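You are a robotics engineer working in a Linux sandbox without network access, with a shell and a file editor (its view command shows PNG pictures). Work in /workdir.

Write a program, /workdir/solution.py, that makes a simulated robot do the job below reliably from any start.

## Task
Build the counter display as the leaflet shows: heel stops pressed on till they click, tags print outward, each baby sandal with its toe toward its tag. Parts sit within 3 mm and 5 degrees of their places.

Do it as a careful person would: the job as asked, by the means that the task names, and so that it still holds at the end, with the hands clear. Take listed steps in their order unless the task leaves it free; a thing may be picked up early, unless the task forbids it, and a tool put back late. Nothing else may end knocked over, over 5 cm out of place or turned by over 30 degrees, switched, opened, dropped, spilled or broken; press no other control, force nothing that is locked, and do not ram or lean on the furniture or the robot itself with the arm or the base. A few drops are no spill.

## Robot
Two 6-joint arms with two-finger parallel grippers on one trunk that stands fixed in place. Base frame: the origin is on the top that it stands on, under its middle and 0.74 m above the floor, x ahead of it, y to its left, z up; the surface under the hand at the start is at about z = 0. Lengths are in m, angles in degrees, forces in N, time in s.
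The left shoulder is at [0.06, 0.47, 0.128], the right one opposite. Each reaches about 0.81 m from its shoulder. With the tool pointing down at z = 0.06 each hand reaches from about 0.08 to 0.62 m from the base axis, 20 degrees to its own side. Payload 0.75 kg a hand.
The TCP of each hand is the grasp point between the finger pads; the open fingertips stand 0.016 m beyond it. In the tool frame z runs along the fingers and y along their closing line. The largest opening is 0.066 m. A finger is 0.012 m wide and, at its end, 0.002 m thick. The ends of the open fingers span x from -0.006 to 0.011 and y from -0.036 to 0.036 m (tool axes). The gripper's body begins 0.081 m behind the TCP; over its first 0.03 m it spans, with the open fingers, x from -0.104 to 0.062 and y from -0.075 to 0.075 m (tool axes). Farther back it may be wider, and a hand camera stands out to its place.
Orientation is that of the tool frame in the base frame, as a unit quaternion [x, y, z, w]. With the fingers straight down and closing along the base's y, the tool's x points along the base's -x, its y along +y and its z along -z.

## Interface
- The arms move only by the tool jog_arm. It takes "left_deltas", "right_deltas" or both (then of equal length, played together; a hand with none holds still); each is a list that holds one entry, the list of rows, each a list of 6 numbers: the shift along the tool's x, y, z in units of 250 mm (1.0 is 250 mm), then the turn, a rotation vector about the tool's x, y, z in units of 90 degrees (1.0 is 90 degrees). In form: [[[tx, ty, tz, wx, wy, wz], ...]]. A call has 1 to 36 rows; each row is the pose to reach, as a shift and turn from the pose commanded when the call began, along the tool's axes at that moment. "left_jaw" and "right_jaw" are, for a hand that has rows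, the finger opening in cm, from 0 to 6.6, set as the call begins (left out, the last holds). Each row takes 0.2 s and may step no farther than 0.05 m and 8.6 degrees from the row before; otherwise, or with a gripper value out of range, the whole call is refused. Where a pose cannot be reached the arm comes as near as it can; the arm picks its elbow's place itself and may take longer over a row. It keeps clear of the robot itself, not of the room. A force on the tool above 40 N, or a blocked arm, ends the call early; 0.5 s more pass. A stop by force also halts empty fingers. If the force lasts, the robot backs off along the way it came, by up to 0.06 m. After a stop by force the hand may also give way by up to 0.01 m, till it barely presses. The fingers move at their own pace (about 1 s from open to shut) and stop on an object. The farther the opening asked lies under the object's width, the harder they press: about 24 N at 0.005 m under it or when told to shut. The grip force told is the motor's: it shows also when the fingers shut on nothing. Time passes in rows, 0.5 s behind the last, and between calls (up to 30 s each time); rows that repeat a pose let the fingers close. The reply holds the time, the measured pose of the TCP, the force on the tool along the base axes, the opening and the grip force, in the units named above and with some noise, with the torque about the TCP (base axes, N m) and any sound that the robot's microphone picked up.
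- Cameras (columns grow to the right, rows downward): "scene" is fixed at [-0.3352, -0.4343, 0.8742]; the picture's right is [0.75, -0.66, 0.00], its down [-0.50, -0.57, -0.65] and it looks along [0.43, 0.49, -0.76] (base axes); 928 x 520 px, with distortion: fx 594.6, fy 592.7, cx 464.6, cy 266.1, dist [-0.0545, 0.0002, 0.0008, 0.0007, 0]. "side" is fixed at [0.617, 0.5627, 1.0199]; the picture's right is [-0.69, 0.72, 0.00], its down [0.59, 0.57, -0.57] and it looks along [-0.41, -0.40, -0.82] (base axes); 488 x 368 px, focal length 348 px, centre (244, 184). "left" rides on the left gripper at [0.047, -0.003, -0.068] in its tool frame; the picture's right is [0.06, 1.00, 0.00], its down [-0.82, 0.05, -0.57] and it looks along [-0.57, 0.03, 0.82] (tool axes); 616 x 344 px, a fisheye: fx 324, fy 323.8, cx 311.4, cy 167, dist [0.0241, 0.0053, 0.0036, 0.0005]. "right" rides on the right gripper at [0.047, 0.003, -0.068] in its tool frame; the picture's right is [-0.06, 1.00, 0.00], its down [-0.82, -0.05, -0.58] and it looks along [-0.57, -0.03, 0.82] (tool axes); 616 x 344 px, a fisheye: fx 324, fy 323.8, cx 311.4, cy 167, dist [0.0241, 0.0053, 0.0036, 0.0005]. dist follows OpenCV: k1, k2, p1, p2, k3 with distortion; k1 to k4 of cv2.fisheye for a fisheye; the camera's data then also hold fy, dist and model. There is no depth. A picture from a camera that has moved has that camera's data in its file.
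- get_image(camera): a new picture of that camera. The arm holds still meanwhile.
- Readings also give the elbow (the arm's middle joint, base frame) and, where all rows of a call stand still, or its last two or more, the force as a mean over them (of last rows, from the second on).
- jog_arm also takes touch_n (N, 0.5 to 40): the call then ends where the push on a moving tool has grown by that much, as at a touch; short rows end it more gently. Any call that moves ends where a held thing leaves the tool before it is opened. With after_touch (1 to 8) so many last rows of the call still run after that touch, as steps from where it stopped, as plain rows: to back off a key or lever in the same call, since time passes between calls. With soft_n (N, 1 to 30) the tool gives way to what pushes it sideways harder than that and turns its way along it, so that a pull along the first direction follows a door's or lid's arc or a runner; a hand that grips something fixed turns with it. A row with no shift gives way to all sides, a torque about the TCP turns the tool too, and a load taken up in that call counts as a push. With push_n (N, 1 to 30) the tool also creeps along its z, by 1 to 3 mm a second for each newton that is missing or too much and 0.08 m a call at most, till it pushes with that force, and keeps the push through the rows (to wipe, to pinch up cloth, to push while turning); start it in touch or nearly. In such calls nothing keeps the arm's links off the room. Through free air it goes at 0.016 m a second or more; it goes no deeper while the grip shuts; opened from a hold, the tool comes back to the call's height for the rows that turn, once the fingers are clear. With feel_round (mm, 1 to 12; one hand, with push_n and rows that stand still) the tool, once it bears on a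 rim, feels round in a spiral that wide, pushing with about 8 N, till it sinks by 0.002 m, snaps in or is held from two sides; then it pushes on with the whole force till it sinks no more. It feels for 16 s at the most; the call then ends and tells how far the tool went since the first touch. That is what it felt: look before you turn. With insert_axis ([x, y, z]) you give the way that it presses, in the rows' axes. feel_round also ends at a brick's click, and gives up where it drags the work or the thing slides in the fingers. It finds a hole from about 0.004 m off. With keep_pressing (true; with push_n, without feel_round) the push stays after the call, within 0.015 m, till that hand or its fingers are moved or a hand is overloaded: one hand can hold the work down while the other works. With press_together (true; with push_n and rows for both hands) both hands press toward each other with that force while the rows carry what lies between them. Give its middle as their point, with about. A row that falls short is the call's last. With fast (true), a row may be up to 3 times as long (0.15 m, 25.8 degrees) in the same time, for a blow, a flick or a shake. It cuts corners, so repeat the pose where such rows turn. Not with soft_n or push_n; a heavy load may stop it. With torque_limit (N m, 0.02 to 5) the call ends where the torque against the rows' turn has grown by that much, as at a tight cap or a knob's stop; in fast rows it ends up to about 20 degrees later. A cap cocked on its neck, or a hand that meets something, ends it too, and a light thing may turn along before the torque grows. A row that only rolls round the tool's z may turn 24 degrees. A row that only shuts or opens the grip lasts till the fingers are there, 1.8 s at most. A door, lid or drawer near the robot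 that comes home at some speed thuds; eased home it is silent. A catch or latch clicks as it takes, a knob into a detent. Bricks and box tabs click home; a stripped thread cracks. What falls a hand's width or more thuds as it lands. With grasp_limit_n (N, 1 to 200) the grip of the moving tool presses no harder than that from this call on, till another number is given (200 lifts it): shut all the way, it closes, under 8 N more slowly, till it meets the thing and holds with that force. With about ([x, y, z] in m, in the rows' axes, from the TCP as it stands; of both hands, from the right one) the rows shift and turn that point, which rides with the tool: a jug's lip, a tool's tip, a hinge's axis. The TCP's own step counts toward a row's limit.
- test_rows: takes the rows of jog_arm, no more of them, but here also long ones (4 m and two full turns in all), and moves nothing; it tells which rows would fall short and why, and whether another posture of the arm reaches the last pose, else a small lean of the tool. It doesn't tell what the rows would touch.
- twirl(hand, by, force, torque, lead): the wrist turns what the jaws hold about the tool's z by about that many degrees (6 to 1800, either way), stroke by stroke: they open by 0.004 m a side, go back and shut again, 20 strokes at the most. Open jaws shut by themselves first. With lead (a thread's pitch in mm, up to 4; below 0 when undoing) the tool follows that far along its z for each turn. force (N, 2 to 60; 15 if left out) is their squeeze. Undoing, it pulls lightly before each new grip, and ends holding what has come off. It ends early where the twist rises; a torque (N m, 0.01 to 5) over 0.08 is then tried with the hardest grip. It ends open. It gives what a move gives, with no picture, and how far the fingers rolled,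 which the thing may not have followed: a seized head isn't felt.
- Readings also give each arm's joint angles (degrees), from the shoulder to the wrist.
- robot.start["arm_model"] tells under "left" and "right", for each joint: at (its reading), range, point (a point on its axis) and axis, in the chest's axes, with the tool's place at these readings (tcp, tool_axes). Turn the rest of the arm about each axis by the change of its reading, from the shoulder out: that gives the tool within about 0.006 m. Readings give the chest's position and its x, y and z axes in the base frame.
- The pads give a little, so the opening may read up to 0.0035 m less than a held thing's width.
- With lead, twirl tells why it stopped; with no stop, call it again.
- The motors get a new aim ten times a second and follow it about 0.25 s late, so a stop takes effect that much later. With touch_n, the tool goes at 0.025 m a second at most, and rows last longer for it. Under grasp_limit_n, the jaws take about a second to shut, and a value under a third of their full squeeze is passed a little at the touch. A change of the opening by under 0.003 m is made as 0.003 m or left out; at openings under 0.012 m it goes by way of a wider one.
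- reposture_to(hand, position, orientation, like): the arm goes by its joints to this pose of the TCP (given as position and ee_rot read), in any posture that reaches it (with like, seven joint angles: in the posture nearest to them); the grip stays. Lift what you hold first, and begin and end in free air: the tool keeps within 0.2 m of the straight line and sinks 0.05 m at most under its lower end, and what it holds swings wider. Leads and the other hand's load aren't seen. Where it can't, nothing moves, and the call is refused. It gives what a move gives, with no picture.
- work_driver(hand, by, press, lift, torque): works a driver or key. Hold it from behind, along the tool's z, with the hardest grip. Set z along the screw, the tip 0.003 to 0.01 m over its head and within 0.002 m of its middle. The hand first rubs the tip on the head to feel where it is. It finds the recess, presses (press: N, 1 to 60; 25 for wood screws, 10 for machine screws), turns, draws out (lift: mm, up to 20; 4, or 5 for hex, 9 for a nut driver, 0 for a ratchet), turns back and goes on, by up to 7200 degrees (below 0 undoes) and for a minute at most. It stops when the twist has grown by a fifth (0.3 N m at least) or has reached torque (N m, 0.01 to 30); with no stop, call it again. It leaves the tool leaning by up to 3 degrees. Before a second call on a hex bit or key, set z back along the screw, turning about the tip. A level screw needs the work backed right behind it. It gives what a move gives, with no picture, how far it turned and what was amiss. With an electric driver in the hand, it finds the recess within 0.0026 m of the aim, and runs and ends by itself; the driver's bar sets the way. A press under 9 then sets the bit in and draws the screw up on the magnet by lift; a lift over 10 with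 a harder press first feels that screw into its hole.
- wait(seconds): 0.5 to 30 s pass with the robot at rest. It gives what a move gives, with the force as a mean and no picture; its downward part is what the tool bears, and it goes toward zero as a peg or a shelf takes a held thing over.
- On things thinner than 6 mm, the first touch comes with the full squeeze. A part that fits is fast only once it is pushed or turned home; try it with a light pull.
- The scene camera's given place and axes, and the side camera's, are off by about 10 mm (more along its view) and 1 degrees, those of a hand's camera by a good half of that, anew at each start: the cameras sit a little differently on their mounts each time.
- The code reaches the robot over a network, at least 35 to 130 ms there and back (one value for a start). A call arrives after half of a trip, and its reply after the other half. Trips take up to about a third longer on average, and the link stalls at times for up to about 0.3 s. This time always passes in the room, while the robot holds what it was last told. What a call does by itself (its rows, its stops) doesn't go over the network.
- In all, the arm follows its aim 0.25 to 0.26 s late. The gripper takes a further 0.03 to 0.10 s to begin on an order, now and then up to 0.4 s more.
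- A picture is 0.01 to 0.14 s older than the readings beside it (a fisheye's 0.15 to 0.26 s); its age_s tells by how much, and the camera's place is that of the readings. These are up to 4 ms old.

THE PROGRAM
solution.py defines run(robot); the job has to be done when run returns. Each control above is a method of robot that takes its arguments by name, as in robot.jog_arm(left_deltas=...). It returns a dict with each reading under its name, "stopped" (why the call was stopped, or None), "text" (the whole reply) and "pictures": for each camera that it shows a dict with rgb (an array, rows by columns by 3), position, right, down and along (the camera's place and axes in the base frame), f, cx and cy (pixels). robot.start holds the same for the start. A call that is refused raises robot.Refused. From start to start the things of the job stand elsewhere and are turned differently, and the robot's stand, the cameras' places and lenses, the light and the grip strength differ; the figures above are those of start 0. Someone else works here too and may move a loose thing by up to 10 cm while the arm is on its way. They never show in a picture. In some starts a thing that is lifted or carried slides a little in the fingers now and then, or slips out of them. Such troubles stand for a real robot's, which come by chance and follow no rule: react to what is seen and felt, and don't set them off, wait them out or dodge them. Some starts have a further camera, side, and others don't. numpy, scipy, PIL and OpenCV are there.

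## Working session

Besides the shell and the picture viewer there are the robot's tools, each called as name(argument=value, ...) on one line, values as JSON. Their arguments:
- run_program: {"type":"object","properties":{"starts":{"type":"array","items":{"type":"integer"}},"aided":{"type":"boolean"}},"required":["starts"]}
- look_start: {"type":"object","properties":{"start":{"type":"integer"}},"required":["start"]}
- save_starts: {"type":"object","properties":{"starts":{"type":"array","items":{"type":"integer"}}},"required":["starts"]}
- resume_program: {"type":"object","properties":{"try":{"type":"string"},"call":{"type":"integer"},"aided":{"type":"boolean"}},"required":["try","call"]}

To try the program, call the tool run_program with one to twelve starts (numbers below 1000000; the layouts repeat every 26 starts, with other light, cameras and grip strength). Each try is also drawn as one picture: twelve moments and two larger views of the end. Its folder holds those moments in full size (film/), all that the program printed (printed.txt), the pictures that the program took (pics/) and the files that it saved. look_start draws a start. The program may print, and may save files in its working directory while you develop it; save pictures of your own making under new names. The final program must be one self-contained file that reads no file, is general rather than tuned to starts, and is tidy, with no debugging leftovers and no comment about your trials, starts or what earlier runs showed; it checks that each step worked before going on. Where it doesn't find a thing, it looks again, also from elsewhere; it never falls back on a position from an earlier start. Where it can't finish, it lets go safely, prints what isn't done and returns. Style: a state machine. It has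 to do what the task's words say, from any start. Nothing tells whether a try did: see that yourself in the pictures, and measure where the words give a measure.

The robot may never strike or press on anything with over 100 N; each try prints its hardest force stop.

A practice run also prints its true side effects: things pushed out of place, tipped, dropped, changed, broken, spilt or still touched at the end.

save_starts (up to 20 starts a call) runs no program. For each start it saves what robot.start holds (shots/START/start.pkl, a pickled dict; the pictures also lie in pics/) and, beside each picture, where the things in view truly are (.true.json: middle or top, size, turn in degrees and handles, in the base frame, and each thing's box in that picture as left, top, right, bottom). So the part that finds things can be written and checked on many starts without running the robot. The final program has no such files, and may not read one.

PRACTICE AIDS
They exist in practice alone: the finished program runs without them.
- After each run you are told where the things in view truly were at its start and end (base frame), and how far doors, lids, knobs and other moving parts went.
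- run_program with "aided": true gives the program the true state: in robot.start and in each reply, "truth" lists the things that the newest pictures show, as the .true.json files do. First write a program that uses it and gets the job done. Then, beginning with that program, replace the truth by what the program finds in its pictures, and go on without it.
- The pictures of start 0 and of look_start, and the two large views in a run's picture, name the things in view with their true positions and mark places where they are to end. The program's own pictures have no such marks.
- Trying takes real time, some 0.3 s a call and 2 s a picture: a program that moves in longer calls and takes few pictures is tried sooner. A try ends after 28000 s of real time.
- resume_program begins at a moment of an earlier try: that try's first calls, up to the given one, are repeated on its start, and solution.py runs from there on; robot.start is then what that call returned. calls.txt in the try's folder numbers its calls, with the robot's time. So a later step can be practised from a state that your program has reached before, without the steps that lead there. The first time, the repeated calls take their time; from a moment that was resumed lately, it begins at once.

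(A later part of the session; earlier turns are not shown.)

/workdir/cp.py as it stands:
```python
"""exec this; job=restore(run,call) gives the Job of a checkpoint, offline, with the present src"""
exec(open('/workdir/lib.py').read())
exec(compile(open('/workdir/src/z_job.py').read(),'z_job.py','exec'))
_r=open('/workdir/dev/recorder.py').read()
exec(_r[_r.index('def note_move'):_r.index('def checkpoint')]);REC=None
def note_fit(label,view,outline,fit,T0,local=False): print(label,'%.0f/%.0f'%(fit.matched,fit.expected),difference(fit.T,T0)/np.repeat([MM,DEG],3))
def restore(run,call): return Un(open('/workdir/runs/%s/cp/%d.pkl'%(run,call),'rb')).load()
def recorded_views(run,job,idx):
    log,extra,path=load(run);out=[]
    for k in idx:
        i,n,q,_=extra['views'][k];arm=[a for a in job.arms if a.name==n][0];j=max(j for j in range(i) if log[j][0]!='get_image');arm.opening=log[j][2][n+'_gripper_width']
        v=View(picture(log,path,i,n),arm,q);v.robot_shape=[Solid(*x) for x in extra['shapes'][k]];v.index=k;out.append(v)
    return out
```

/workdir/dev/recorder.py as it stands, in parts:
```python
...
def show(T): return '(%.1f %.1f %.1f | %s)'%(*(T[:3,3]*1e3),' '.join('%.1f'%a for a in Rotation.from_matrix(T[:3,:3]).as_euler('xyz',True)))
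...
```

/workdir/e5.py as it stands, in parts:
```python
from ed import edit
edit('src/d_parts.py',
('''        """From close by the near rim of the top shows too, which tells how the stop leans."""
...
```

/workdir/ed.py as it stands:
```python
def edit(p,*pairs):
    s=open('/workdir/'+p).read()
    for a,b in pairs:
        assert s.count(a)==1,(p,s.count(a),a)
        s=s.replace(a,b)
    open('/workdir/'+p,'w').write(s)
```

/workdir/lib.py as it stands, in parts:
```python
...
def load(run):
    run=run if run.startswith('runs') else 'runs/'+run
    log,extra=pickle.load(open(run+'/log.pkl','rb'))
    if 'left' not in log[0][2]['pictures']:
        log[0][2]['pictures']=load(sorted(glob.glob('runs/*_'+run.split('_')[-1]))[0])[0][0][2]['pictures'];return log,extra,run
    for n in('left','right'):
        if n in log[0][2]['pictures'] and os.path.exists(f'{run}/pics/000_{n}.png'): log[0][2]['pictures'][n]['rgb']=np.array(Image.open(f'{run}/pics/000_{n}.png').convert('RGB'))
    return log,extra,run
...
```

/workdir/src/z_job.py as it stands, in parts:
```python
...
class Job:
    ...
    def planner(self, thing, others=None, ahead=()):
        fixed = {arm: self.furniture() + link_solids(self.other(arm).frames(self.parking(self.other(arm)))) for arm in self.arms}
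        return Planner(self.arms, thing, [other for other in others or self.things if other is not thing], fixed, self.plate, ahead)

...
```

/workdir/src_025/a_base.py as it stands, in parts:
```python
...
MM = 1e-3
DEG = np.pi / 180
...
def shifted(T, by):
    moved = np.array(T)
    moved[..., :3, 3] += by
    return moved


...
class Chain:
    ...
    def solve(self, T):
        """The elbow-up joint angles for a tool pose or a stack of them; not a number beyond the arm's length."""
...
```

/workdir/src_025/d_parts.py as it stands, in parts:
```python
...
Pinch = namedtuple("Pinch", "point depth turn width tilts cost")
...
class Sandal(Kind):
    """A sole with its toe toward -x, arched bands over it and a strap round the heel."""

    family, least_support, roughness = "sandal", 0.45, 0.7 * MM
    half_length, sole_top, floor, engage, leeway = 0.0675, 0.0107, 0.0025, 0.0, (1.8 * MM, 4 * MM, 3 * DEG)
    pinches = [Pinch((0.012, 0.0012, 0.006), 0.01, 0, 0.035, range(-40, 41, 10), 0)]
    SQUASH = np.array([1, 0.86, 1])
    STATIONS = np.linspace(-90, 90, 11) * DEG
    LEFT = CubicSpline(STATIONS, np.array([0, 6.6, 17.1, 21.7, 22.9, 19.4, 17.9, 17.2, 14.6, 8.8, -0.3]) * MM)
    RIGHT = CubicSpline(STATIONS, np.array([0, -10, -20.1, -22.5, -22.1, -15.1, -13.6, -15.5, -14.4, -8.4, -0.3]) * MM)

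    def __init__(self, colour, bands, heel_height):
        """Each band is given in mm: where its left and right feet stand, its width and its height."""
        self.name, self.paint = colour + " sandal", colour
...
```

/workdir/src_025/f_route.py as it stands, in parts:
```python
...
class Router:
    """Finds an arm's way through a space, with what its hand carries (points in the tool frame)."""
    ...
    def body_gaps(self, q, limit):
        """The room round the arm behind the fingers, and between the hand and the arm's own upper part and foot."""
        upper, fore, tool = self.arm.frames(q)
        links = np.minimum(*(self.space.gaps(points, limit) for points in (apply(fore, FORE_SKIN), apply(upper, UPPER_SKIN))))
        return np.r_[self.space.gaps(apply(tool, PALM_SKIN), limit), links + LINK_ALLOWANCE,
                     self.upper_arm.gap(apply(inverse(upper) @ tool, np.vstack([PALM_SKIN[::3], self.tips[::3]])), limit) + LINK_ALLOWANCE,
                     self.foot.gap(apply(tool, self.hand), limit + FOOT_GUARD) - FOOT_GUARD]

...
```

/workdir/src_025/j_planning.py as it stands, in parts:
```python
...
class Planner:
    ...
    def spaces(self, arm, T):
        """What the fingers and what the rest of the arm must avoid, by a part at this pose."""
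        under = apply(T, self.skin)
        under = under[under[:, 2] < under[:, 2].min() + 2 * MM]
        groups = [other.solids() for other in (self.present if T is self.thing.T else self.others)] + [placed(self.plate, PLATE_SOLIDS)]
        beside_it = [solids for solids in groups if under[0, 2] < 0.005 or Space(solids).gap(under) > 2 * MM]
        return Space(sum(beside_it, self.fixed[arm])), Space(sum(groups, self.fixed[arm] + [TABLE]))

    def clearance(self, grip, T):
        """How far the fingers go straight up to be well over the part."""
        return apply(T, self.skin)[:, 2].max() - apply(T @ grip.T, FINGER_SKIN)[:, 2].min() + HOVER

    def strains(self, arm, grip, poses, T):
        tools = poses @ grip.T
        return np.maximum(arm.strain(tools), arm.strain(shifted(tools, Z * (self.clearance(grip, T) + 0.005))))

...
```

```bash
cd /workdir && cat > t38.py <<'EOF'
exec(open('cp.py').read())
import os
cps=sorted(int(f[:-4]) for f in os.listdir('runs/025_start162/cp'))
print(cps)
job=restore('025_start162',749)
print(show(job.plate))
for t in job.things: print(t.kind.name,show(t.T),t.seat and t.seat.name)
th=[t for t in job.things if t.kind.name=='blue sandal'][0]
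P=job.planner(th)
for arm in job.arms:
    sp=P.spaces(arm,th.T)
    for g in P.grips:
        T=th.T@g.T; q=arm.solve(T); rise=P.clearance(g,th.T)
        s=P.strains(arm,g,th.T[None],th.T)
        if np.isfinite(q).all():
            body=Router(arm,sp[1],0.049)
            G=np.min([body.body_gaps(arm.solve(shifted(T,Z*h)),0.03) for h in (0,rise/2,rise)],0)
            print(arm.name,'tilt',show(T),q/DEG,s,'space %.0f upper %.0f foot %.0f'%(G[:-2].min()/MM,G[-2]/MM,G[-1]/MM))
EOF
python3 t38.py; ls shots/6/pics
```

```text
[107, 130, 159, 187, 211, 236, 264, 288, 311, 339, 369, 397, 411, 441, 458, 490, 506, 529, 555, 560, 590, 618, 645, 673, 718, 720, 747, 749, 775, 777, 829, 831, 907, 909, 985, 988, 1067, 1070, 1146, 1148, 1224, 1227, 1304, 1307, 1386, 1389, 1466, 1469, 1546, 1549, 1625, 1628, 1707, 1710, 1786, 1789]
(303.2 96.0 -0.2 | 0.02 -0.01 -0.35)
shelf (323.7 180.8 63.8 | 0.02 -0.01 -0.35) shelf in the left column
shelf (323.2 95.8 98.8 | 0.02 -0.01 -0.35) shelf in the middle column
shelf (322.6 10.8 133.8 | 0.02 -0.01 -0.35) shelf in the right column
red sandal (315.7 180.9 71.8 | 0.02 -0.01 -0.35) red sandal in the left column
green sandal (314.6 10.9 141.8 | 0.02 -0.01 -0.35) green sandal in the right column
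tall post (372.7 10.5 23.8 | 0.02 -0.01 -0.35) tall post in the right column
medium post (273.2 96.1 23.8 | 0.02 -0.01 -0.35) medium post in the middle column
short post (373.7 180.5 23.8 | 0.02 -0.01 -0.35) short post in the left column
short post (273.7 181.1 23.8 | 0.02 -0.01 -0.35) short post in the left column
medium post (373.2 95.5 23.8 | 0.02 -0.01 -0.35) medium post in the middle column
tall post (272.7 11.1 23.8 | 0.02 -0.01 -0.35) tall post in the right column
green tag (205.7 11.6 15.8 | 0.02 -0.01 -0.35) green tag in the right column
red tag (206.7 181.5 15.8 | 0.02 -0.01 -0.35) red tag in the left column
blue tag (206.2 96.6 15.8 | 0.02 -0.01 -0.35) blue tag in the middle column
heel stop (398.7 180.4 71.8 | 0.02 -0.01 -0.35) heel stop in the left column
heel stop (398.2 95.4 106.8 | 0.02 -0.01 -0.35) heel stop in the middle column
heel stop (397.6 10.3 141.8 | 0.02 -0.01 -0.35) heel stop in the right column
000_left.json
000_left.png
000_left.true.json
000_right.json
000_right.png
000_right.true.json
000_scene.json
000_scene.png
000_scene.true.json
000_side.json
000_side.png
000_side.true.jsonTraceback (most recent call last):
  File "/workdir/t38.py", line 8, in <module>
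    th=[t for t in job.things if t.kind.name=='blue sandal'][0]
       ~~~~~~~~~~~~~~~~~~~~~~~~~~~~~~~~~~~~~~~~~~~~~~~~~~~~~^^^
IndexError: list index out of range
```

View /workdir/shots/6/pics/000_scene.png

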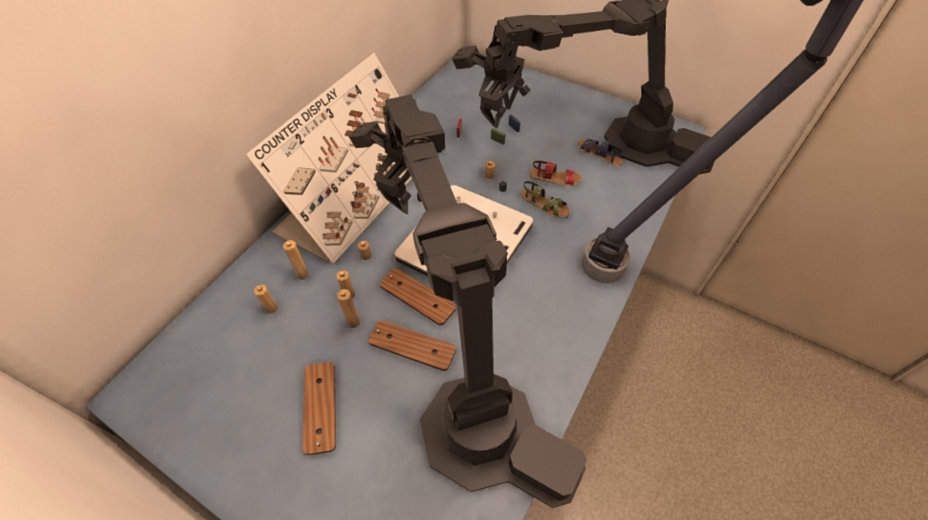

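```bash
cd /workdir && sed -i "s/'025_start162',749/'025_start162',747/" t38.py && python3 t38.py | tail -45; python3 - <<'EOF'
import json
for s in range(26):
    t=json.load(open(f'/workdir/shots/{s}/pics/000_scene.true.json'))['things']
    import numpy as np
    o=[]
    for x in t:
        c=np.array(x['centre'][:2])
        for y in (.47,-.47):
            d=np.hypot(c[0]-.06,c[1]-y)
            if d<.21: o.append('%s %.3f'%(x['name'],d))
    print(s,o)
EOF
```

```text
[107, 130, 159, 187, 211, 236, 264, 288, 311, 339, 369, 397, 411, 441, 458, 490, 506, 529, 555, 560, 590, 618, 645, 673, 718, 720, 747, 749, 775, 777, 829, 831, 907, 909, 985, 988, 1067, 1070, 1146, 1148, 1224, 1227, 1304, 1307, 1386, 1389, 1466, 1469, 1546, 1549, 1625, 1628, 1707, 1710, 1786, 1789]
(303.2 96.0 -0.2 | 0.02 -0.01 -0.35)
shelf (323.7 180.8 63.8 | 0.02 -0.01 -0.35) shelf in the left column
shelf (323.2 95.8 98.8 | 0.02 -0.01 -0.35) shelf in the middle column
shelf (322.6 10.8 133.8 | 0.02 -0.01 -0.35) shelf in the right column
red sandal (315.7 180.9 71.8 | 0.02 -0.01 -0.35) red sandal in the left column
green sandal (314.6 10.9 141.8 | 0.02 -0.01 -0.35) green sandal in the right column
tall post (372.7 10.5 23.8 | 0.02 -0.01 -0.35) tall post in the right column
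medium post (273.2 96.1 23.8 | 0.02 -0.01 -0.35) medium post in the middle column
short post (373.7 180.5 23.8 | 0.02 -0.01 -0.35) short post in the left column
short post (273.7 181.1 23.8 | 0.02 -0.01 -0.35) short post in the left column
medium post (373.2 95.5 23.8 | 0.02 -0.01 -0.35) medium post in the middle column
tall post (272.7 11.1 23.8 | 0.02 -0.01 -0.35) tall post in the right column
green tag (205.7 11.6 15.8 | 0.02 -0.01 -0.35) green tag in the right column
red tag (206.7 181.5 15.8 | 0.02 -0.01 -0.35) red tag in the left column
blue tag (206.2 96.6 15.8 | 0.02 -0.01 -0.35) blue tag in the middle column
heel stop (398.7 180.4 71.8 | 0.02 -0.01 -0.35) heel stop in the left column
heel stop (398.2 95.4 106.8 | 0.02 -0.01 -0.35) heel stop in the middle column
heel stop (397.6 10.3 141.8 | 0.02 -0.01 -0.35) heel stop in the right column
blue sandal (141.6 -357.2 -0.1 | -0.01 -0.00 168.18) None
right tilt (138.4 -357.8 20.5 | -179.99 40.00 -11.81) [  21.08    0.66  147.2    28.35   67.67 -159.5 ] [1.17] space 28 upper 14 foot -18
right tilt (135.2 -357.1 20.8 | -179.99 30.00 -11.82) [  26.29   -8.14  151.13   26.5    61.75 -152.77] [1.23] space 21 upper 7 foot -23
right tilt (132.2 -356.5 20.5 | -179.99 20.00 -11.82) [  33.69  -16.46  154.76   22.91   55.92 -142.85] [1.44] space 13 upper -5 foot -29
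right tilt (129.5 -355.9 19.7 | -179.99 10.00 -11.82) [  44.05  -23.58  157.94   16.3    50.52 -128.11] [1.65] space -6 upper -10 foot -34
right tilt (127.2 -355.4 18.4 | -179.99 0.00 -11.82) [  57.8   -28.26  160.46    5.43   46.62 -107.09] [1.87] space -49 upper -14 foot -40
right tilt (124.8 -354.9 19.2 | -179.99 -10.00 -11.82) [ 74.23 -29.68 161.84  -8.28  46.95 -81.37] [2.05] space -73 upper -16 foot -43
right tilt (122.2 -354.4 19.5 | -179.99 -20.00 -11.82) [ 90.78 -26.32 162.18 -19.98  50.71 -56.76] [2.17] space -66 upper -17 foot -45
right tilt (119.2 -353.8 19.3 | -179.99 -30.00 -11.82) [104.64 -18.82 161.41 -27.01  55.79 -37.36] [2.09] space -42 upper -17 foot -44
right tilt (116.1 -353.1 18.5 | -179.99 -40.00 -11.82) [114.92  -8.86 159.58 -30.24  60.66 -23.33] [1.78] space -11 upper -16 foot -45
right tilt (143.2 -358.8 18.5 | 179.99 -40.00 168.19) [ 20.3    1.62 146.53  27.88  67.57  19.97] [0.41] space 14 upper 18 foot -15
right tilt (140.0 -358.1 19.3 | 179.99 -30.00 168.18) [ 25.32  -7.2  150.56  26.07  61.62  26.47] [0.62] space 23 upper 10 foot -22
right tilt (137.1 -357.5 19.5 | 179.99 -20.00 168.18) [ 32.42 -15.59 154.3   22.56  55.79  36.04] [0.91] space 16 upper -2 foot -27
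right tilt (134.4 -356.9 19.2 | 179.99 -10.00 168.18) [ 42.39 -22.9  157.6   16.12  50.4   50.32] [1.25] space -0 upper -9 foot -33
right tilt (132.1 -356.4 18.4 | 179.99 -0.00 168.18) [ 55.75 -27.92 160.26   5.45  46.49  70.84] [1.67] space -44 upper -13 foot -38
right tilt (129.7 -355.9 19.7 | 179.99 10.00 168.18) [ 71.97 -29.85 161.8   -8.26  46.75  96.36] [2.11] space -72 upper -15 foot -42
right tilt (127.0 -355.4 20.5 | 179.99 20.00 168.18) [ 88.7  -27.01 162.33 -20.24  50.58 121.27] [2.5] space -67 upper -17 foot -44
right tilt (124.0 -354.8 20.8 | 179.99 30.00 168.18) [102.96 -19.86 161.75 -27.52  55.83 141.15] [2.64] space -47 upper -16 foot -45
right tilt (120.9 -354.1 20.5 | 179.99 40.00 168.18) [113.61 -10.03 160.11 -30.89  60.81 155.65] [2.49] space -13 upper -14 foot -45
0 ['baby sandal 0.190', 'display shelf 0.189']
1 ['display shelf 0.207', 'display shelf 0.179', 'article tag 0.203']
2 ['article tag 0.146', 'baby sandal 0.195', 'baby sandal 0.198']
3 ['baby sandal 0.203', 'display shelf 0.166']
4 ['medium post 0.180']
5 ['baby sandal 0.169', 'display shelf 0.203']
6 ['baby sandal 0.144']
7 ['baby sandal 0.192', 'display shelf 0.177']
8 ['display shelf 0.142', 'baby sandal 0.164']
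9 ['baby sandal 0.169', 'display shelf 0.162']
10 ['article tag 0.161', 'display shelf 0.209']
11 ['medium post 0.187', 'baby sandal 0.165']
12 ['baby sandal 0.207', 'article tag 0.174', 'display shelf 0.185', 'baby sandal 0.193']
13 ['display shelf 0.206', 'baby sandal 0.195']
14 []
15 ['medium post 0.184', 'baby sandal 0.176']
16 ['article tag 0.176']
17 ['medium post 0.187', 'baby sandal 0.194']
18 ['short post 0.183', 'article tag 0.197']
19 []
20 []
21 ['baby sandal 0.190']
22 ['display shelf 0.192', 'baby sandal 0.205', 'display shelf 0.192']
23 ['baby sandal 0.197']
24 ['medium post 0.148', 'display shelf 0.191', 'baby sandal 0.173']
25 ['baby sandal 0.208']
```

```bash
cd /workdir && python3 - <<'EOF'
from ed import edit
edit('src/d_parts.py',("pinches = [Pinch((0.012, 0.0012, 0.006), 0.01, 0, 0.035, range(-40, 41, 10), 0)]",
"pinches = [Pinch((0.012, 0.0012, 0.006), 0.01, 0, 0.035, range(-40, 41, 10), 0), Pinch((-0.03, 0, 0.006), 0.01, 0, 0.044, range(-40, 41, 10), 8)]"))
EOF
cat t4.py; grep -n "tag" runs/025_start106/notes.txt | cut -c1-200 | head -40
```

```text
"""offline planning over the true layouts, through Job.choose"""
exec(open('cp.py').read())
def checkpoint(job): pass
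def tilt(b): return round(np.degrees(np.arccos(min(1,-(b.part@b.grip.T)[2,2]))))
def setup(s):
    job=Job(Fake(start(s)));job.things=[Thing(k,T) for k,T in true_things(s)]
    c=pickle.load(open('plates.pkl','rb'))[s][:3,3];c={6:(.3,.1),23:(.3,0),3:(.3,.05),12:(.3,-.1)}.get(s,c);job.plate=P=pose((.255 if c[0]<.27 else .303,np.clip(round(c[1]/.05)*.05,-.1,.1),0))
    room=job.room;room.back,room.left,room.right=P[0,3]+.44,P[1,3]+.73,P[1,3]-.73;room.leaflet=P@pose((.328,0,0))
    for t in job.things: t.evidence=9
    return job
if __name__=='__main__':
  for s in map(int,sys.argv[1:]):
    job=setup(s);out=[];t0=time.time();n=0
    def fill(seat):
        t=(job.loose(seat.kind) or [None])[0]
        if t is None:
            t=Thing(seat.kind,seat.pose(job.plate));b=job.planner(t).best_berths(1,seat);job.things.append(t)
            if not b or b[0].cost>5: out.append('SEAT %s %s'%(seat.name,b and b[0].cost))
        else: out.append('FAIL %s %s pick %d'%(seat.name,show(t.T),len(job.planner(t).best_berths(1))))
        job.put_in_seat(t,seat);t.has_clicked=True
    for _ in range(60):
        try: st=job.choose()
        except Trouble: fill(job.seat);continue
        if st==job.inspect: break
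        m=job.move;n+=m.seat is None
        if max(m.pick.cost,m.place.cost)>4.5: out.append('%s%s%d:%s%d(%.0f+%.0f)'%('' if m.seat else '~',job.seat.kind.family[:2],job.seat.column,m.pick.arm.name[0],tilt(m.pick),m.pick.cost,m.place.cost))
        m.thing.T=m.place.part
        if m.seat: job.put_in_seat(m.thing,m.seat);m.thing.has_clicked=True
    print(s,show(job.plate)[:13],'%.0fs'%(time.time()-t0),'relays',n,' '.join(out),flush=True)
376:590 t959 STUDY red tag 1.0709471740655325 33
378:593 t968 MOVE red tag (146.9 -588.1 0.8 | -0.0 0.1 -179.1) -> red tag in the left column right tilt 15 15 open 23 cost 1.7 4.6
386:604 t987 MOVE red tag (145.4 -586.0 45.1 | -0.5 -0.2 -179.6) -> red tag in the left column right tilt 15 15 open 23 cost 1.7 4.6
475:703 t1116 TROUBLE the red tag in the left column does not go in
477:707 t1120 MOVE red tag (210.0 -19.1 58.9 | -1.1 0.1 -0.4) -> relay (136.0 -56.0 0.0 | 0.0 0.0 -15.0) right tilt 15 15 open 23 cost 1.7 0.0
486:730 t1156    still red tag 124/126 paint 0.99 view 3.0 [ 0.5 -0.3 -0.9 -0.  -0.  -0.1]
489:730 t1156 MOVE red tag (135.9 -56.4 0.8 | -0.0 -0.0 -15.1) -> red tag in the left column left tilt 10 10 open 58 cost 0.2 0.2
497:742 t1177 MOVE red tag (136.6 -53.5 38.2 | 0.9 0.3 -14.7) -> red tag in the left column left tilt 10 10 open 58 cost 0.2 0.2
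505:754 t1192   verify red tag v122 27/29 [-0.1 -0.6  0.1  0.3  0.3 -0.1]
506:754 t1192 STUDY blue tag 0.29206730770087147 35
508:758 t1203 MOVE blue tag (594.2 -453.3 0.0 | -0.0 0.0 65.7) -> blue tag in the middle column right tilt 20 20 open 58 cost 0.4 0.5
516:769 t1222 MOVE blue tag (590.3 -454.2 40.1 | 0.8 0.4 66.4) -> blue tag in the middle column right tilt 20 20 open 58 cost 0.4 0.5
528:787 t1260   verify blue tag v127 26/26 [-0.4  1.   1.2 -0.1  0.8 -0.2]
529:787 t1260 MOVE green tag (419.7 -584.7 0.8 | -0.0 -0.0 -20.8) -> relay (592.0 -440.0 0.0 | 0.0 0.0 0.0) right tilt 0 0 open 58 cost 0.0 0.0
537:799 t1283 MOVE green tag (417.4 -582.4 40.3 | -0.0 0.8 -20.5) -> relay (592.0 -440.0 0.0 | 0.0 0.0 0.0) right tilt 0 1 open 58 cost 0.0 0.0
543:810 t1298 MOVE green tag (591.8 -442.8 0.5 | 0.0 0.1 0.2) -> green tag in the right column right tilt 30 30 open 58 cost 0.0 1.6
551:821 t1315 MOVE green tag (589.6 -443.6 41.9 | -0.1 -0.0 -0.4) -> green tag in the right column right tilt 30 29 open 58 cost 0.0 1.6
565:842 t1351   verify green tag v135 24/24 [ 0.4  0.9 -0.3 -0.1 -0.3  0.3]
632:929 t1494    still red tag 28/38 paint 0.84 view 1.0 [ 0.1 -0.9  0.  -0.   0.   0.3]
633:929 t1494    still blue tag 52/64 paint 0.24 view 2.0 [ 0.5  0.7  0.1  0.  -0.  -0.9]
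```

```bash
cd /workdir && sed -n '378,476p' runs/025_start106/notes.txt | grep -v "miss " | cut -c1-170; cat t6.py
```

```text
593 t968 MOVE red tag (146.9 -588.1 0.8 | -0.0 0.1 -179.1) -> red tag in the left column right tilt 15 15 open 23 cost 1.7 4.6
596 t977   confirm v103 26/26 [ 0.2  0.6  1.  -0.   0.  -0.3]
597 t978   down 32 [ 0.3 -1.2 -0.1] 1.8
598 t980   down 23 [0.2 1.  0.3] 3.0
599 t981   down 6 [0.8 1.2 0.3] 3.4
600 t982   down 0 [ 1.   0.1 -0.2] 2.5
601 t984   grip 0.008 27.1 [ 0.9  0.3 -0.3]
604 t987   hold - 10 v104 12/12 [ 0.1  0.1 -0.2 -0.   2.4  0.2]
604 t987 MOVE red tag (145.4 -586.0 45.1 | -0.5 -0.2 -179.6) -> red tag in the left column right tilt 15 15 open 23 cost 1.7 4.6
608 t1001   hold - 11 v105 12/12 [ 0.2  0.1 -0.4 -0.   2.7  0.2]
608 t1001   seat v105 6/6 [-0.8  0.   0.1 -0.  -0.  -0. ]
623 t1019    sink 19.4 -> 9.9 [-3.4, -8.2, 11.8]
623 t1019   set [ 2.7  0.8 13.4  0.1 -0.5 -0. ] [-3.4, -8.2, 11.8] 27.2
626 t1022   hold - 7 v106 10/12 [-0.9  0.1  1.8 -0.   1.1  0.2]
626 t1022   seat v106 6/6 [-0.4  0.   0.   0.  -0.   0.1]
636 t1035    sink 15.2 -> 9.1 [-2.4, -7.8, 13.5]
636 t1035   set [ 1.6  0.  12.6  0.3 -0.5  0.1] [-2.4, -7.8, 13.5] 27.2
639 t1038   hold - 9 v107 12/12 [-0.8  0.1  3.4 -0.   3.3  0.2]
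639 t1038   seat v107 6/6 [-0.4  0.   0.   0.  -0.   0.1]
649 t1050    sink 17.8 -> 9.0 [-2.6, -10.2, 13.7]
649 t1050   set [ 2.1  0.7 12.5  0.1 -0.6  0. ] [-2.6, -10.2, 13.7] 26.5
652 t1053   hold - 8 v108 12/12 [-0.8  0.1  3.3 -0.   3.5  0.1]
652 t1053   seat v108 5/5 [-0.5  0.   0.  -0.  -0.  -0.1]
667 t1072    sink 19.2 -> 9.1 [-3.0, -9.0, 13.9]
667 t1072   set [ 4.8 -0.4 12.6 -0.2 -1.  -0. ] [-3.0, -9.0, 13.9] 27.6
670 t1074   hold - 9 v109 11/12 [-1.   0.1  3.5 -0.   2.2  0.1]
670 t1074   seat v109 5/5 [-0.5  0.   0.   0.  -0.   0.1]
678 t1085    sink 19.1 -> 1.7 [-0.7, -4.4, 0.8]
679 t1087    sink 1.7 -> 1.1 [-0.5, -3.1, 5.2]
680 t1088    sink 1.1 -> 1.1 [-1.2, -0.8, 7.5]
681 t1090   set [ 0.1  0.5  4.7  0.4 -0.1  0.1] [1.7, 8.0, 7.3] 26.7
684 t1092   hold - 9 v110 12/12 [-0.8  0.1  3.2 -0.   3.   0.2]
684 t1092   seat v110 6/6 [-0.6  0.   0.  -0.  -0.  -0. ]
691 t1102    sink 17.3 -> 9.0 [-1.8, -4.6, 11.7]
691 t1102   set [ 1.5  0.8 12.5  0.2 -0.4  0.2] [-1.8, -4.6, 11.7] 27.1
694 t1104   hold - 8 v111 12/12 [-0.8  0.1  3.3 -0.   2.9  0.2]
694 t1104   seat v111 6/6 [-0.4  0.   0.   0.  -0.   0.2]
703 t1116    sink 15.3 -> 8.9 [-1.9, -6.6, 12.2]
703 t1116   set [ 1.8 -0.6 12.4  0.2 -0.5  0. ] [-1.9, -6.6, 12.2] 27.2
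703 t1116 TROUBLE the red tag in the left column does not go in
707 t1120   hold - 9 v112 12/12 [-0.8  0.1  3.2 -0.   3.5  0.1]
"""t6.py run idx... [c=cols] [s=scale]"""
exec(open('lib.py').read())
opt=dict(a.split('=') for a in sys.argv[2:] if '=' in a);run=glob.glob('runs/'+sys.argv[1])[0]
log,extra,run=load(run)
def img(k,scale=float(opt.get('s',2))):
    i,n,q,_=extra['views'][k];rgb=picture(log,run,i,n)['rgb'];im=cv2.resize(rgb,None,fx=scale,fy=scale,interpolation=cv2.INTER_CUBIC)
    im=(255*(im/255)**.75).astype(np.uint8)
    for lab,i,uv in extra['fits']:
        if i==k and 'raw' not in opt:
            for u in (uv+.5)*scale-.5: cv2.circle(im,tuple(int(round(x*16)) for x in u),16,{'hold':(0,255,0),'seat':(255,0,0),'confirm':(0,255,255)}.get(lab.split()[0],(255,255,0)),-1,cv2.LINE_AA,4)
    cv2.putText(im,str(k),(5,20),0,.7,(255,255,255),2)
    if 'crop' in opt: a=[int(int(x)*scale) for x in opt['crop'].split(',')];im=im[a[1]:a[3],a[0]:a[2]]
    return im
sheet([img(int(k)) for k in sys.argv[2:] if '=' not in k],'v/a.png',int(opt.get('c',2)))
```

```bash
cd /workdir && (python3 t4.py 6 2 8 24 11 10 > /tmp/t4a.txt 2>&1 &) ; sleep 1; echo started
```

```text
started
```

```bash
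cd /workdir && python3 t6.py 025_start106 104 105 106 110 s=1.2 && ls runs/025_start106/film | head -20
```

```text
00_0s.png
01_53s.png
02_95s.png
03_157s.png
04_232s.png
05_358s.png
06_510s.png
07_736s.png
08_860s.png
09_1064s.png
10_1246s.png
11_1498s.png
```

View /workdir/v/a.png

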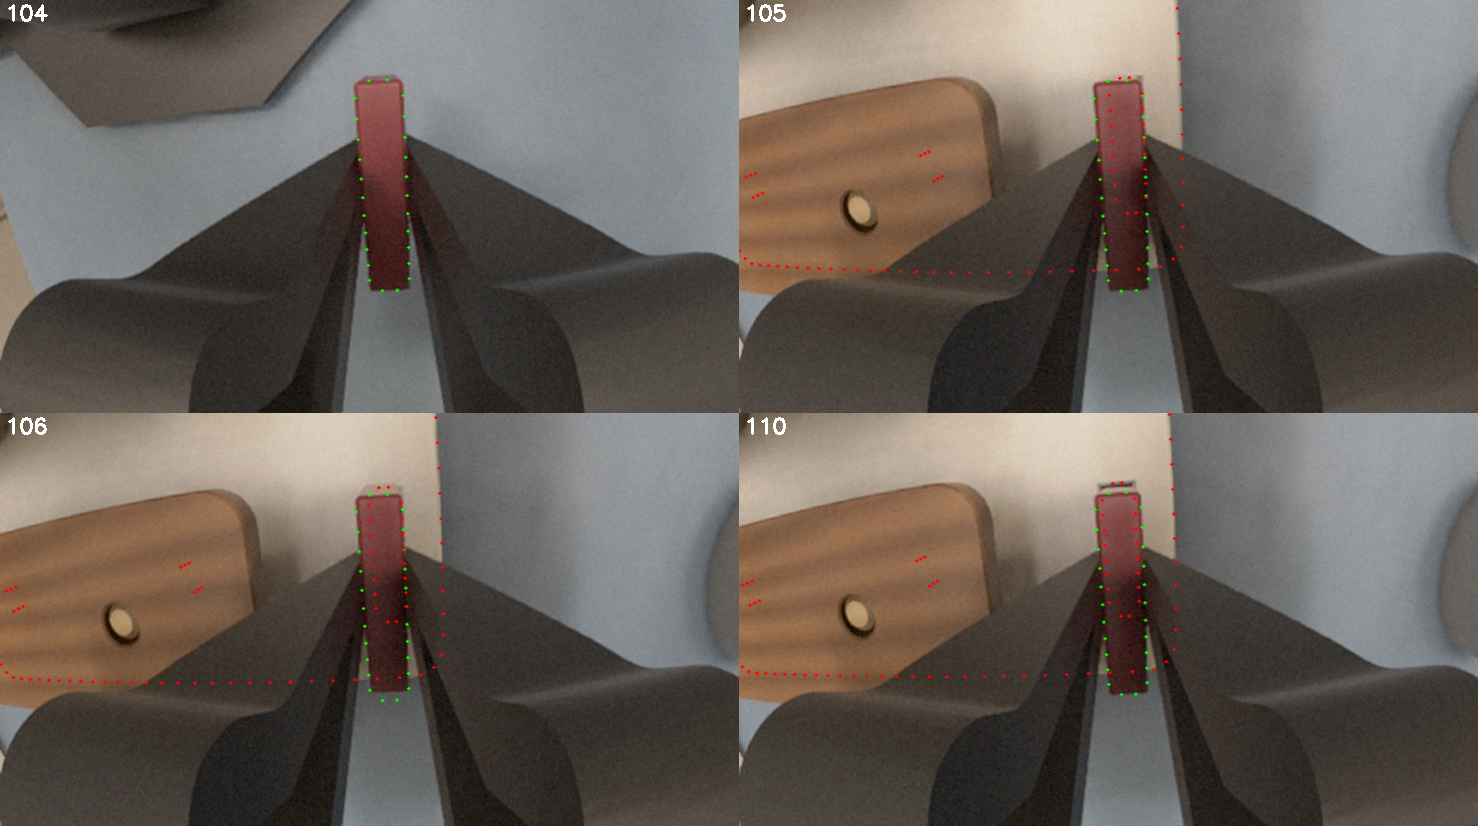

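```bash
cd /workdir && grep -n -A12 "def is_clearly_better" src/*.py; n=$(grep -n "does not go in" runs/025_start160/notes.txt | head -1 | cut -d: -f1); sed -n "$((n-95)),$((n+3))p" runs/025_start160/notes.txt | grep -v "miss \|down" | cut -c1-170
```

```text
src/c_view.py:186:def is_clearly_better(fit, other):
src/c_view.py-187-    return fit.matched > 1.15 * other.matched + 3
src/c_view.py-188-
src/c_view.py-189-
src/c_view.py-190-def best_fit(view, outline, starts, prior, widest, occluders=None, roughness=0.0):
src/c_view.py-191-    """The best of a narrow and a wide search from each of these poses; the first gives way only to a clearly better one."""
src/c_view.py-192-    fits = [fit_outline([view], outline, T, prior, reaches, occluders, roughness=roughness, lenient=True)
src/c_view.py-193-            for T in starts for reaches in ((6, 3, 2, 2), (widest, widest // 2, 4, 2, 2))]
src/c_view.py-194-    first, best = (max(some, key=lambda fit: fit.matched) for some in (fits[:2], fits))
src/c_view.py-195-    return best if is_clearly_better(best, first) else first
src/c_view.py-196-
src/c_view.py-197-
src/c_view.py-198-def in_frame(outline, T, eye):
589 t946   hold + 17 v109 17/17 [-0.6  0.   0.7 -0.1  0.3  0.2]
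589 t946   seat v109 32/34 [-0.5 -0.9 -0.6 -0.  -0.  -0. ]
593 t951    sink 18.1 -> 0.7 [0.7, -2.1, 0.8]
594 t953    sink 0.7 -> -1.3 [0.4, 0.1, 2.8]
595 t954   set [-0.   0.5 -0.4  0.1 -0.1  0.1] [-0.2, 1.4, 6.5] 33.1
599 t958   seat v110 32/32 [-0.7 -0.6 -0.5 -0.  -0.   0. ]
599 t958   verify blue tag v110 25/26 [-0.7  0.1  0.5 -0.1  0.5  0.2]
599 t958 STUDY green tag 0.43709754491626607 8
602 t968   confirm v111 42/42 [ 0.9  1.4  0.3  0.  -0.  -0.4]
602 t968 MOVE green tag (658.3 -252.4 0.7 | -0.0 -0.0 104.1) -> relay (136.0 220.0 0.0 | 0.0 0.0 165.0) right tilt 50 45 open 42 cost 8.3 0.1
605 t978   confirm v112 22/27 [ 0.4 -0.7  1.2 -0.  -0.   0.3]
610 t985   grip 0.0078 32.9 [-0.6 -2.1 -3.2]
613 t988   hold + 6 v113 11/11 [ 1.   0.1 -2.1 -0.1  1.2  0.2]
613 t988 MOVE green tag (652.4 -246.9 43.7 | 2.0 -24.4 118.8) -> relay (136.0 220.0 0.0 | 0.0 0.0 165.0) right tilt 50 46 open 42 cost 8.3 0.1
617 t1001   hold + 11 v114 11/11 [ 0.2  0.1 -0.2  0.   0.1  0.1]
621 t1006    sink 14.6 -> 0.7 [-0.4, -0.8, 2.4]
622 t1008    sink 0.7 -> -0.9 [-1.2, -7.6, 4.8]
626 t1012   confirm v115 20/20 [ 3.2 -0.9  1.1  0.   0.  -0.1]
626 t1012 MOVE green tag (139.2 219.1 1.1 | -0.0 -0.0 164.9) -> green tag in the right column left tilt 30 30 open 58 cost 0.2 1.6
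631 t1025   confirm v116 23/26 [ 1.4  1.7  0.2 -0.   0.  -0.1]
636 t1032   grip 0.0428 33.0 [-1.1  0.5 -1. ]
639 t1035   hold + 9 v117 17/17 [ 1.1 -0.  -2.3  0.   0.1 -0. ]
639 t1035 MOVE green tag (142.0 222.2 49.6 | -0.5 -0.2 164.9) -> green tag in the right column left tilt 30 30 open 58 cost 0.2 1.6
643 t1048   hold + 17 v118 17/17 [-0.1 -0.   0.2  0.   0.   0. ]
643 t1048   seat v118 18/21 [-0.2 -0.3 -0.3 -0.  -0.   0.1]
648 t1054    sink 18.0 -> 8.3 [-1.5, 6.0, 9.6]
648 t1054   set [ 0.8 -2.2 11.8 -0.4 -0.6 -0.2] [-1.5, 6.0, 9.6] 32.7
651 t1056   hold + 14 v119 14/17 [ 0.4 -0.  -0.5 -0.   0.   0. ]
651 t1056   seat v119 20/20 [-0.3 -0.2 -0.4 -0.  -0.   0. ]
655 t1061    sink 18.4 -> 1.2 [-1.3, 11.5, 4.3]
656 t1063    sink 1.2 -> 1.1 [-0.8, 4.1, 7.1]
657 t1064   set [ 1.2 -0.8  4.7  0.1 -0.4 -0.3] [-1.4, 0.3, 11.4] 32.5
660 t1067   hold - 13 v120 12/17 [ 2.5 -0.  -3.5  0.   0.1 -0.1]
660 t1067   seat v120 22/22 [-0.2 -0.4 -0.3 -0.  -0.   0. ]
666 t1074    sink 14.9 -> 1.3 [-0.7, 6.3, 2.7]
667 t1076    sink 1.3 -> 1.2 [-1.6, 11.1, 5.6]
668 t1077    sink 1.2 -> 1.2 [-2.0, 11.3, 7.3]
669 t1079   set [ 0.3 -0.8  4.7  0.2 -0.3 -0.2] [-1.8, 0.6, 15.5] 32.7
673 t1082   hold + 13 v121 12/17 [ 0.5  0.  -0.8  0.   0.  -0. ]
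673 t1082   seat v121 21/22 [-0.  -0.5 -0.3 -0.  -0.  -0. ]
681 t1092    sink 21.7 -> 9.6 [-2.9, 11.6, 10.6]
681 t1092   set [ 1.6 -1.5 13.1 -0.2 -0.7 -0.2] [-2.9, 11.6, 10.6] 33.2
684 t1094   hold + 12 v122 13/17 [ 0.1 -0.  -0.1  0.   0.   0. ]
684 t1094   seat v122 16/18 [-0.  -0.4 -0.2 -0.  -0.   0.1]
689 t1101    sink 21.6 -> 1.9 [-0.7, 11.0, 1.2]
690 t1102    sink 1.9 -> 1.9 [-0.9, 2.8, 3.9]
691 t1104    sink 1.9 -> 1.8 [-0.9, 9.8, 6.8]
692 t1106    sink 1.8 -> 1.7 [-1.8, 2.1, 9.8]
693 t1107   set [ 0.8 -0.3  5.2  0.2 -0.5  0.1] [-0.3, -8.2, 5.1] 32.9
696 t1110   hold + 17 v123 17/17 [-0.6 -0.   0.9  0.  -0.   0. ]
696 t1110   seat v123 18/20 [ 0.1 -0.5 -0.2 -0.  -0.   0.1]
702 t1117    sink 20.9 -> 0.7 [-1.1, 10.2, 3.7]
703 t1119    sink 0.7 -> 0.6 [-0.7, -8.3, 10.7]
704 t1120   set [ 1.  -0.3  3.9  0.2 -0.6 -0.3] [-1.0, -5.0, 13.3] 33.2
707 t1123   hold + 17 v124 17/17 [ 0.4  0.  -0.6  0.   0.  -0. ]
707 t1123   seat v124 19/20 [-0.  -0.5 -0.3 -0.  -0.   0. ]
712 t1129    sink 19.3 -> 9.2 [-1.0, 3.4, 7.8]
712 t1129   set [ 0.9 -2.8 12.7 -0.4 -1.  -0. ] [-1.0, 3.4, 7.8] 32.9
712 t1129 TROUBLE the green tag in the right column does not go in
717 t1133   hold + 17 v125 17/17 [-0.4 -0.   0.6  0.  -0.  -0. ]
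717 t1133 MOVE green tag (207.4 -87.4 56.1 | 1.1 -0.8 0.0) -> relay (112.0 160.0 0.0 | 0.0 0.0 90.0) left tilt 30 30 open 58 cost 0.2 0.0
720 t1142   hold + 17 v126 17/17 [ 0.2  0.  -0.4 -0.1 -0.   0.1]
```

```bash
cd /workdir && python3 t6.py 025_start160 117 118 119 120 124 125 s=2.2 crop=170,20,450,260 c=3; cat /tmp/t4a.txt
```

```text
6 (303.0 100.0  7s relays 4 
2 (303.0 -100.0 4s relays 2 ta0:r19(2+5)
8 (303.0 50.0 0 11s relays 5 
24 (303.0 0.0 0. 8s relays 3 
11 (303.0 0.0 0. 9s relays 5 
```

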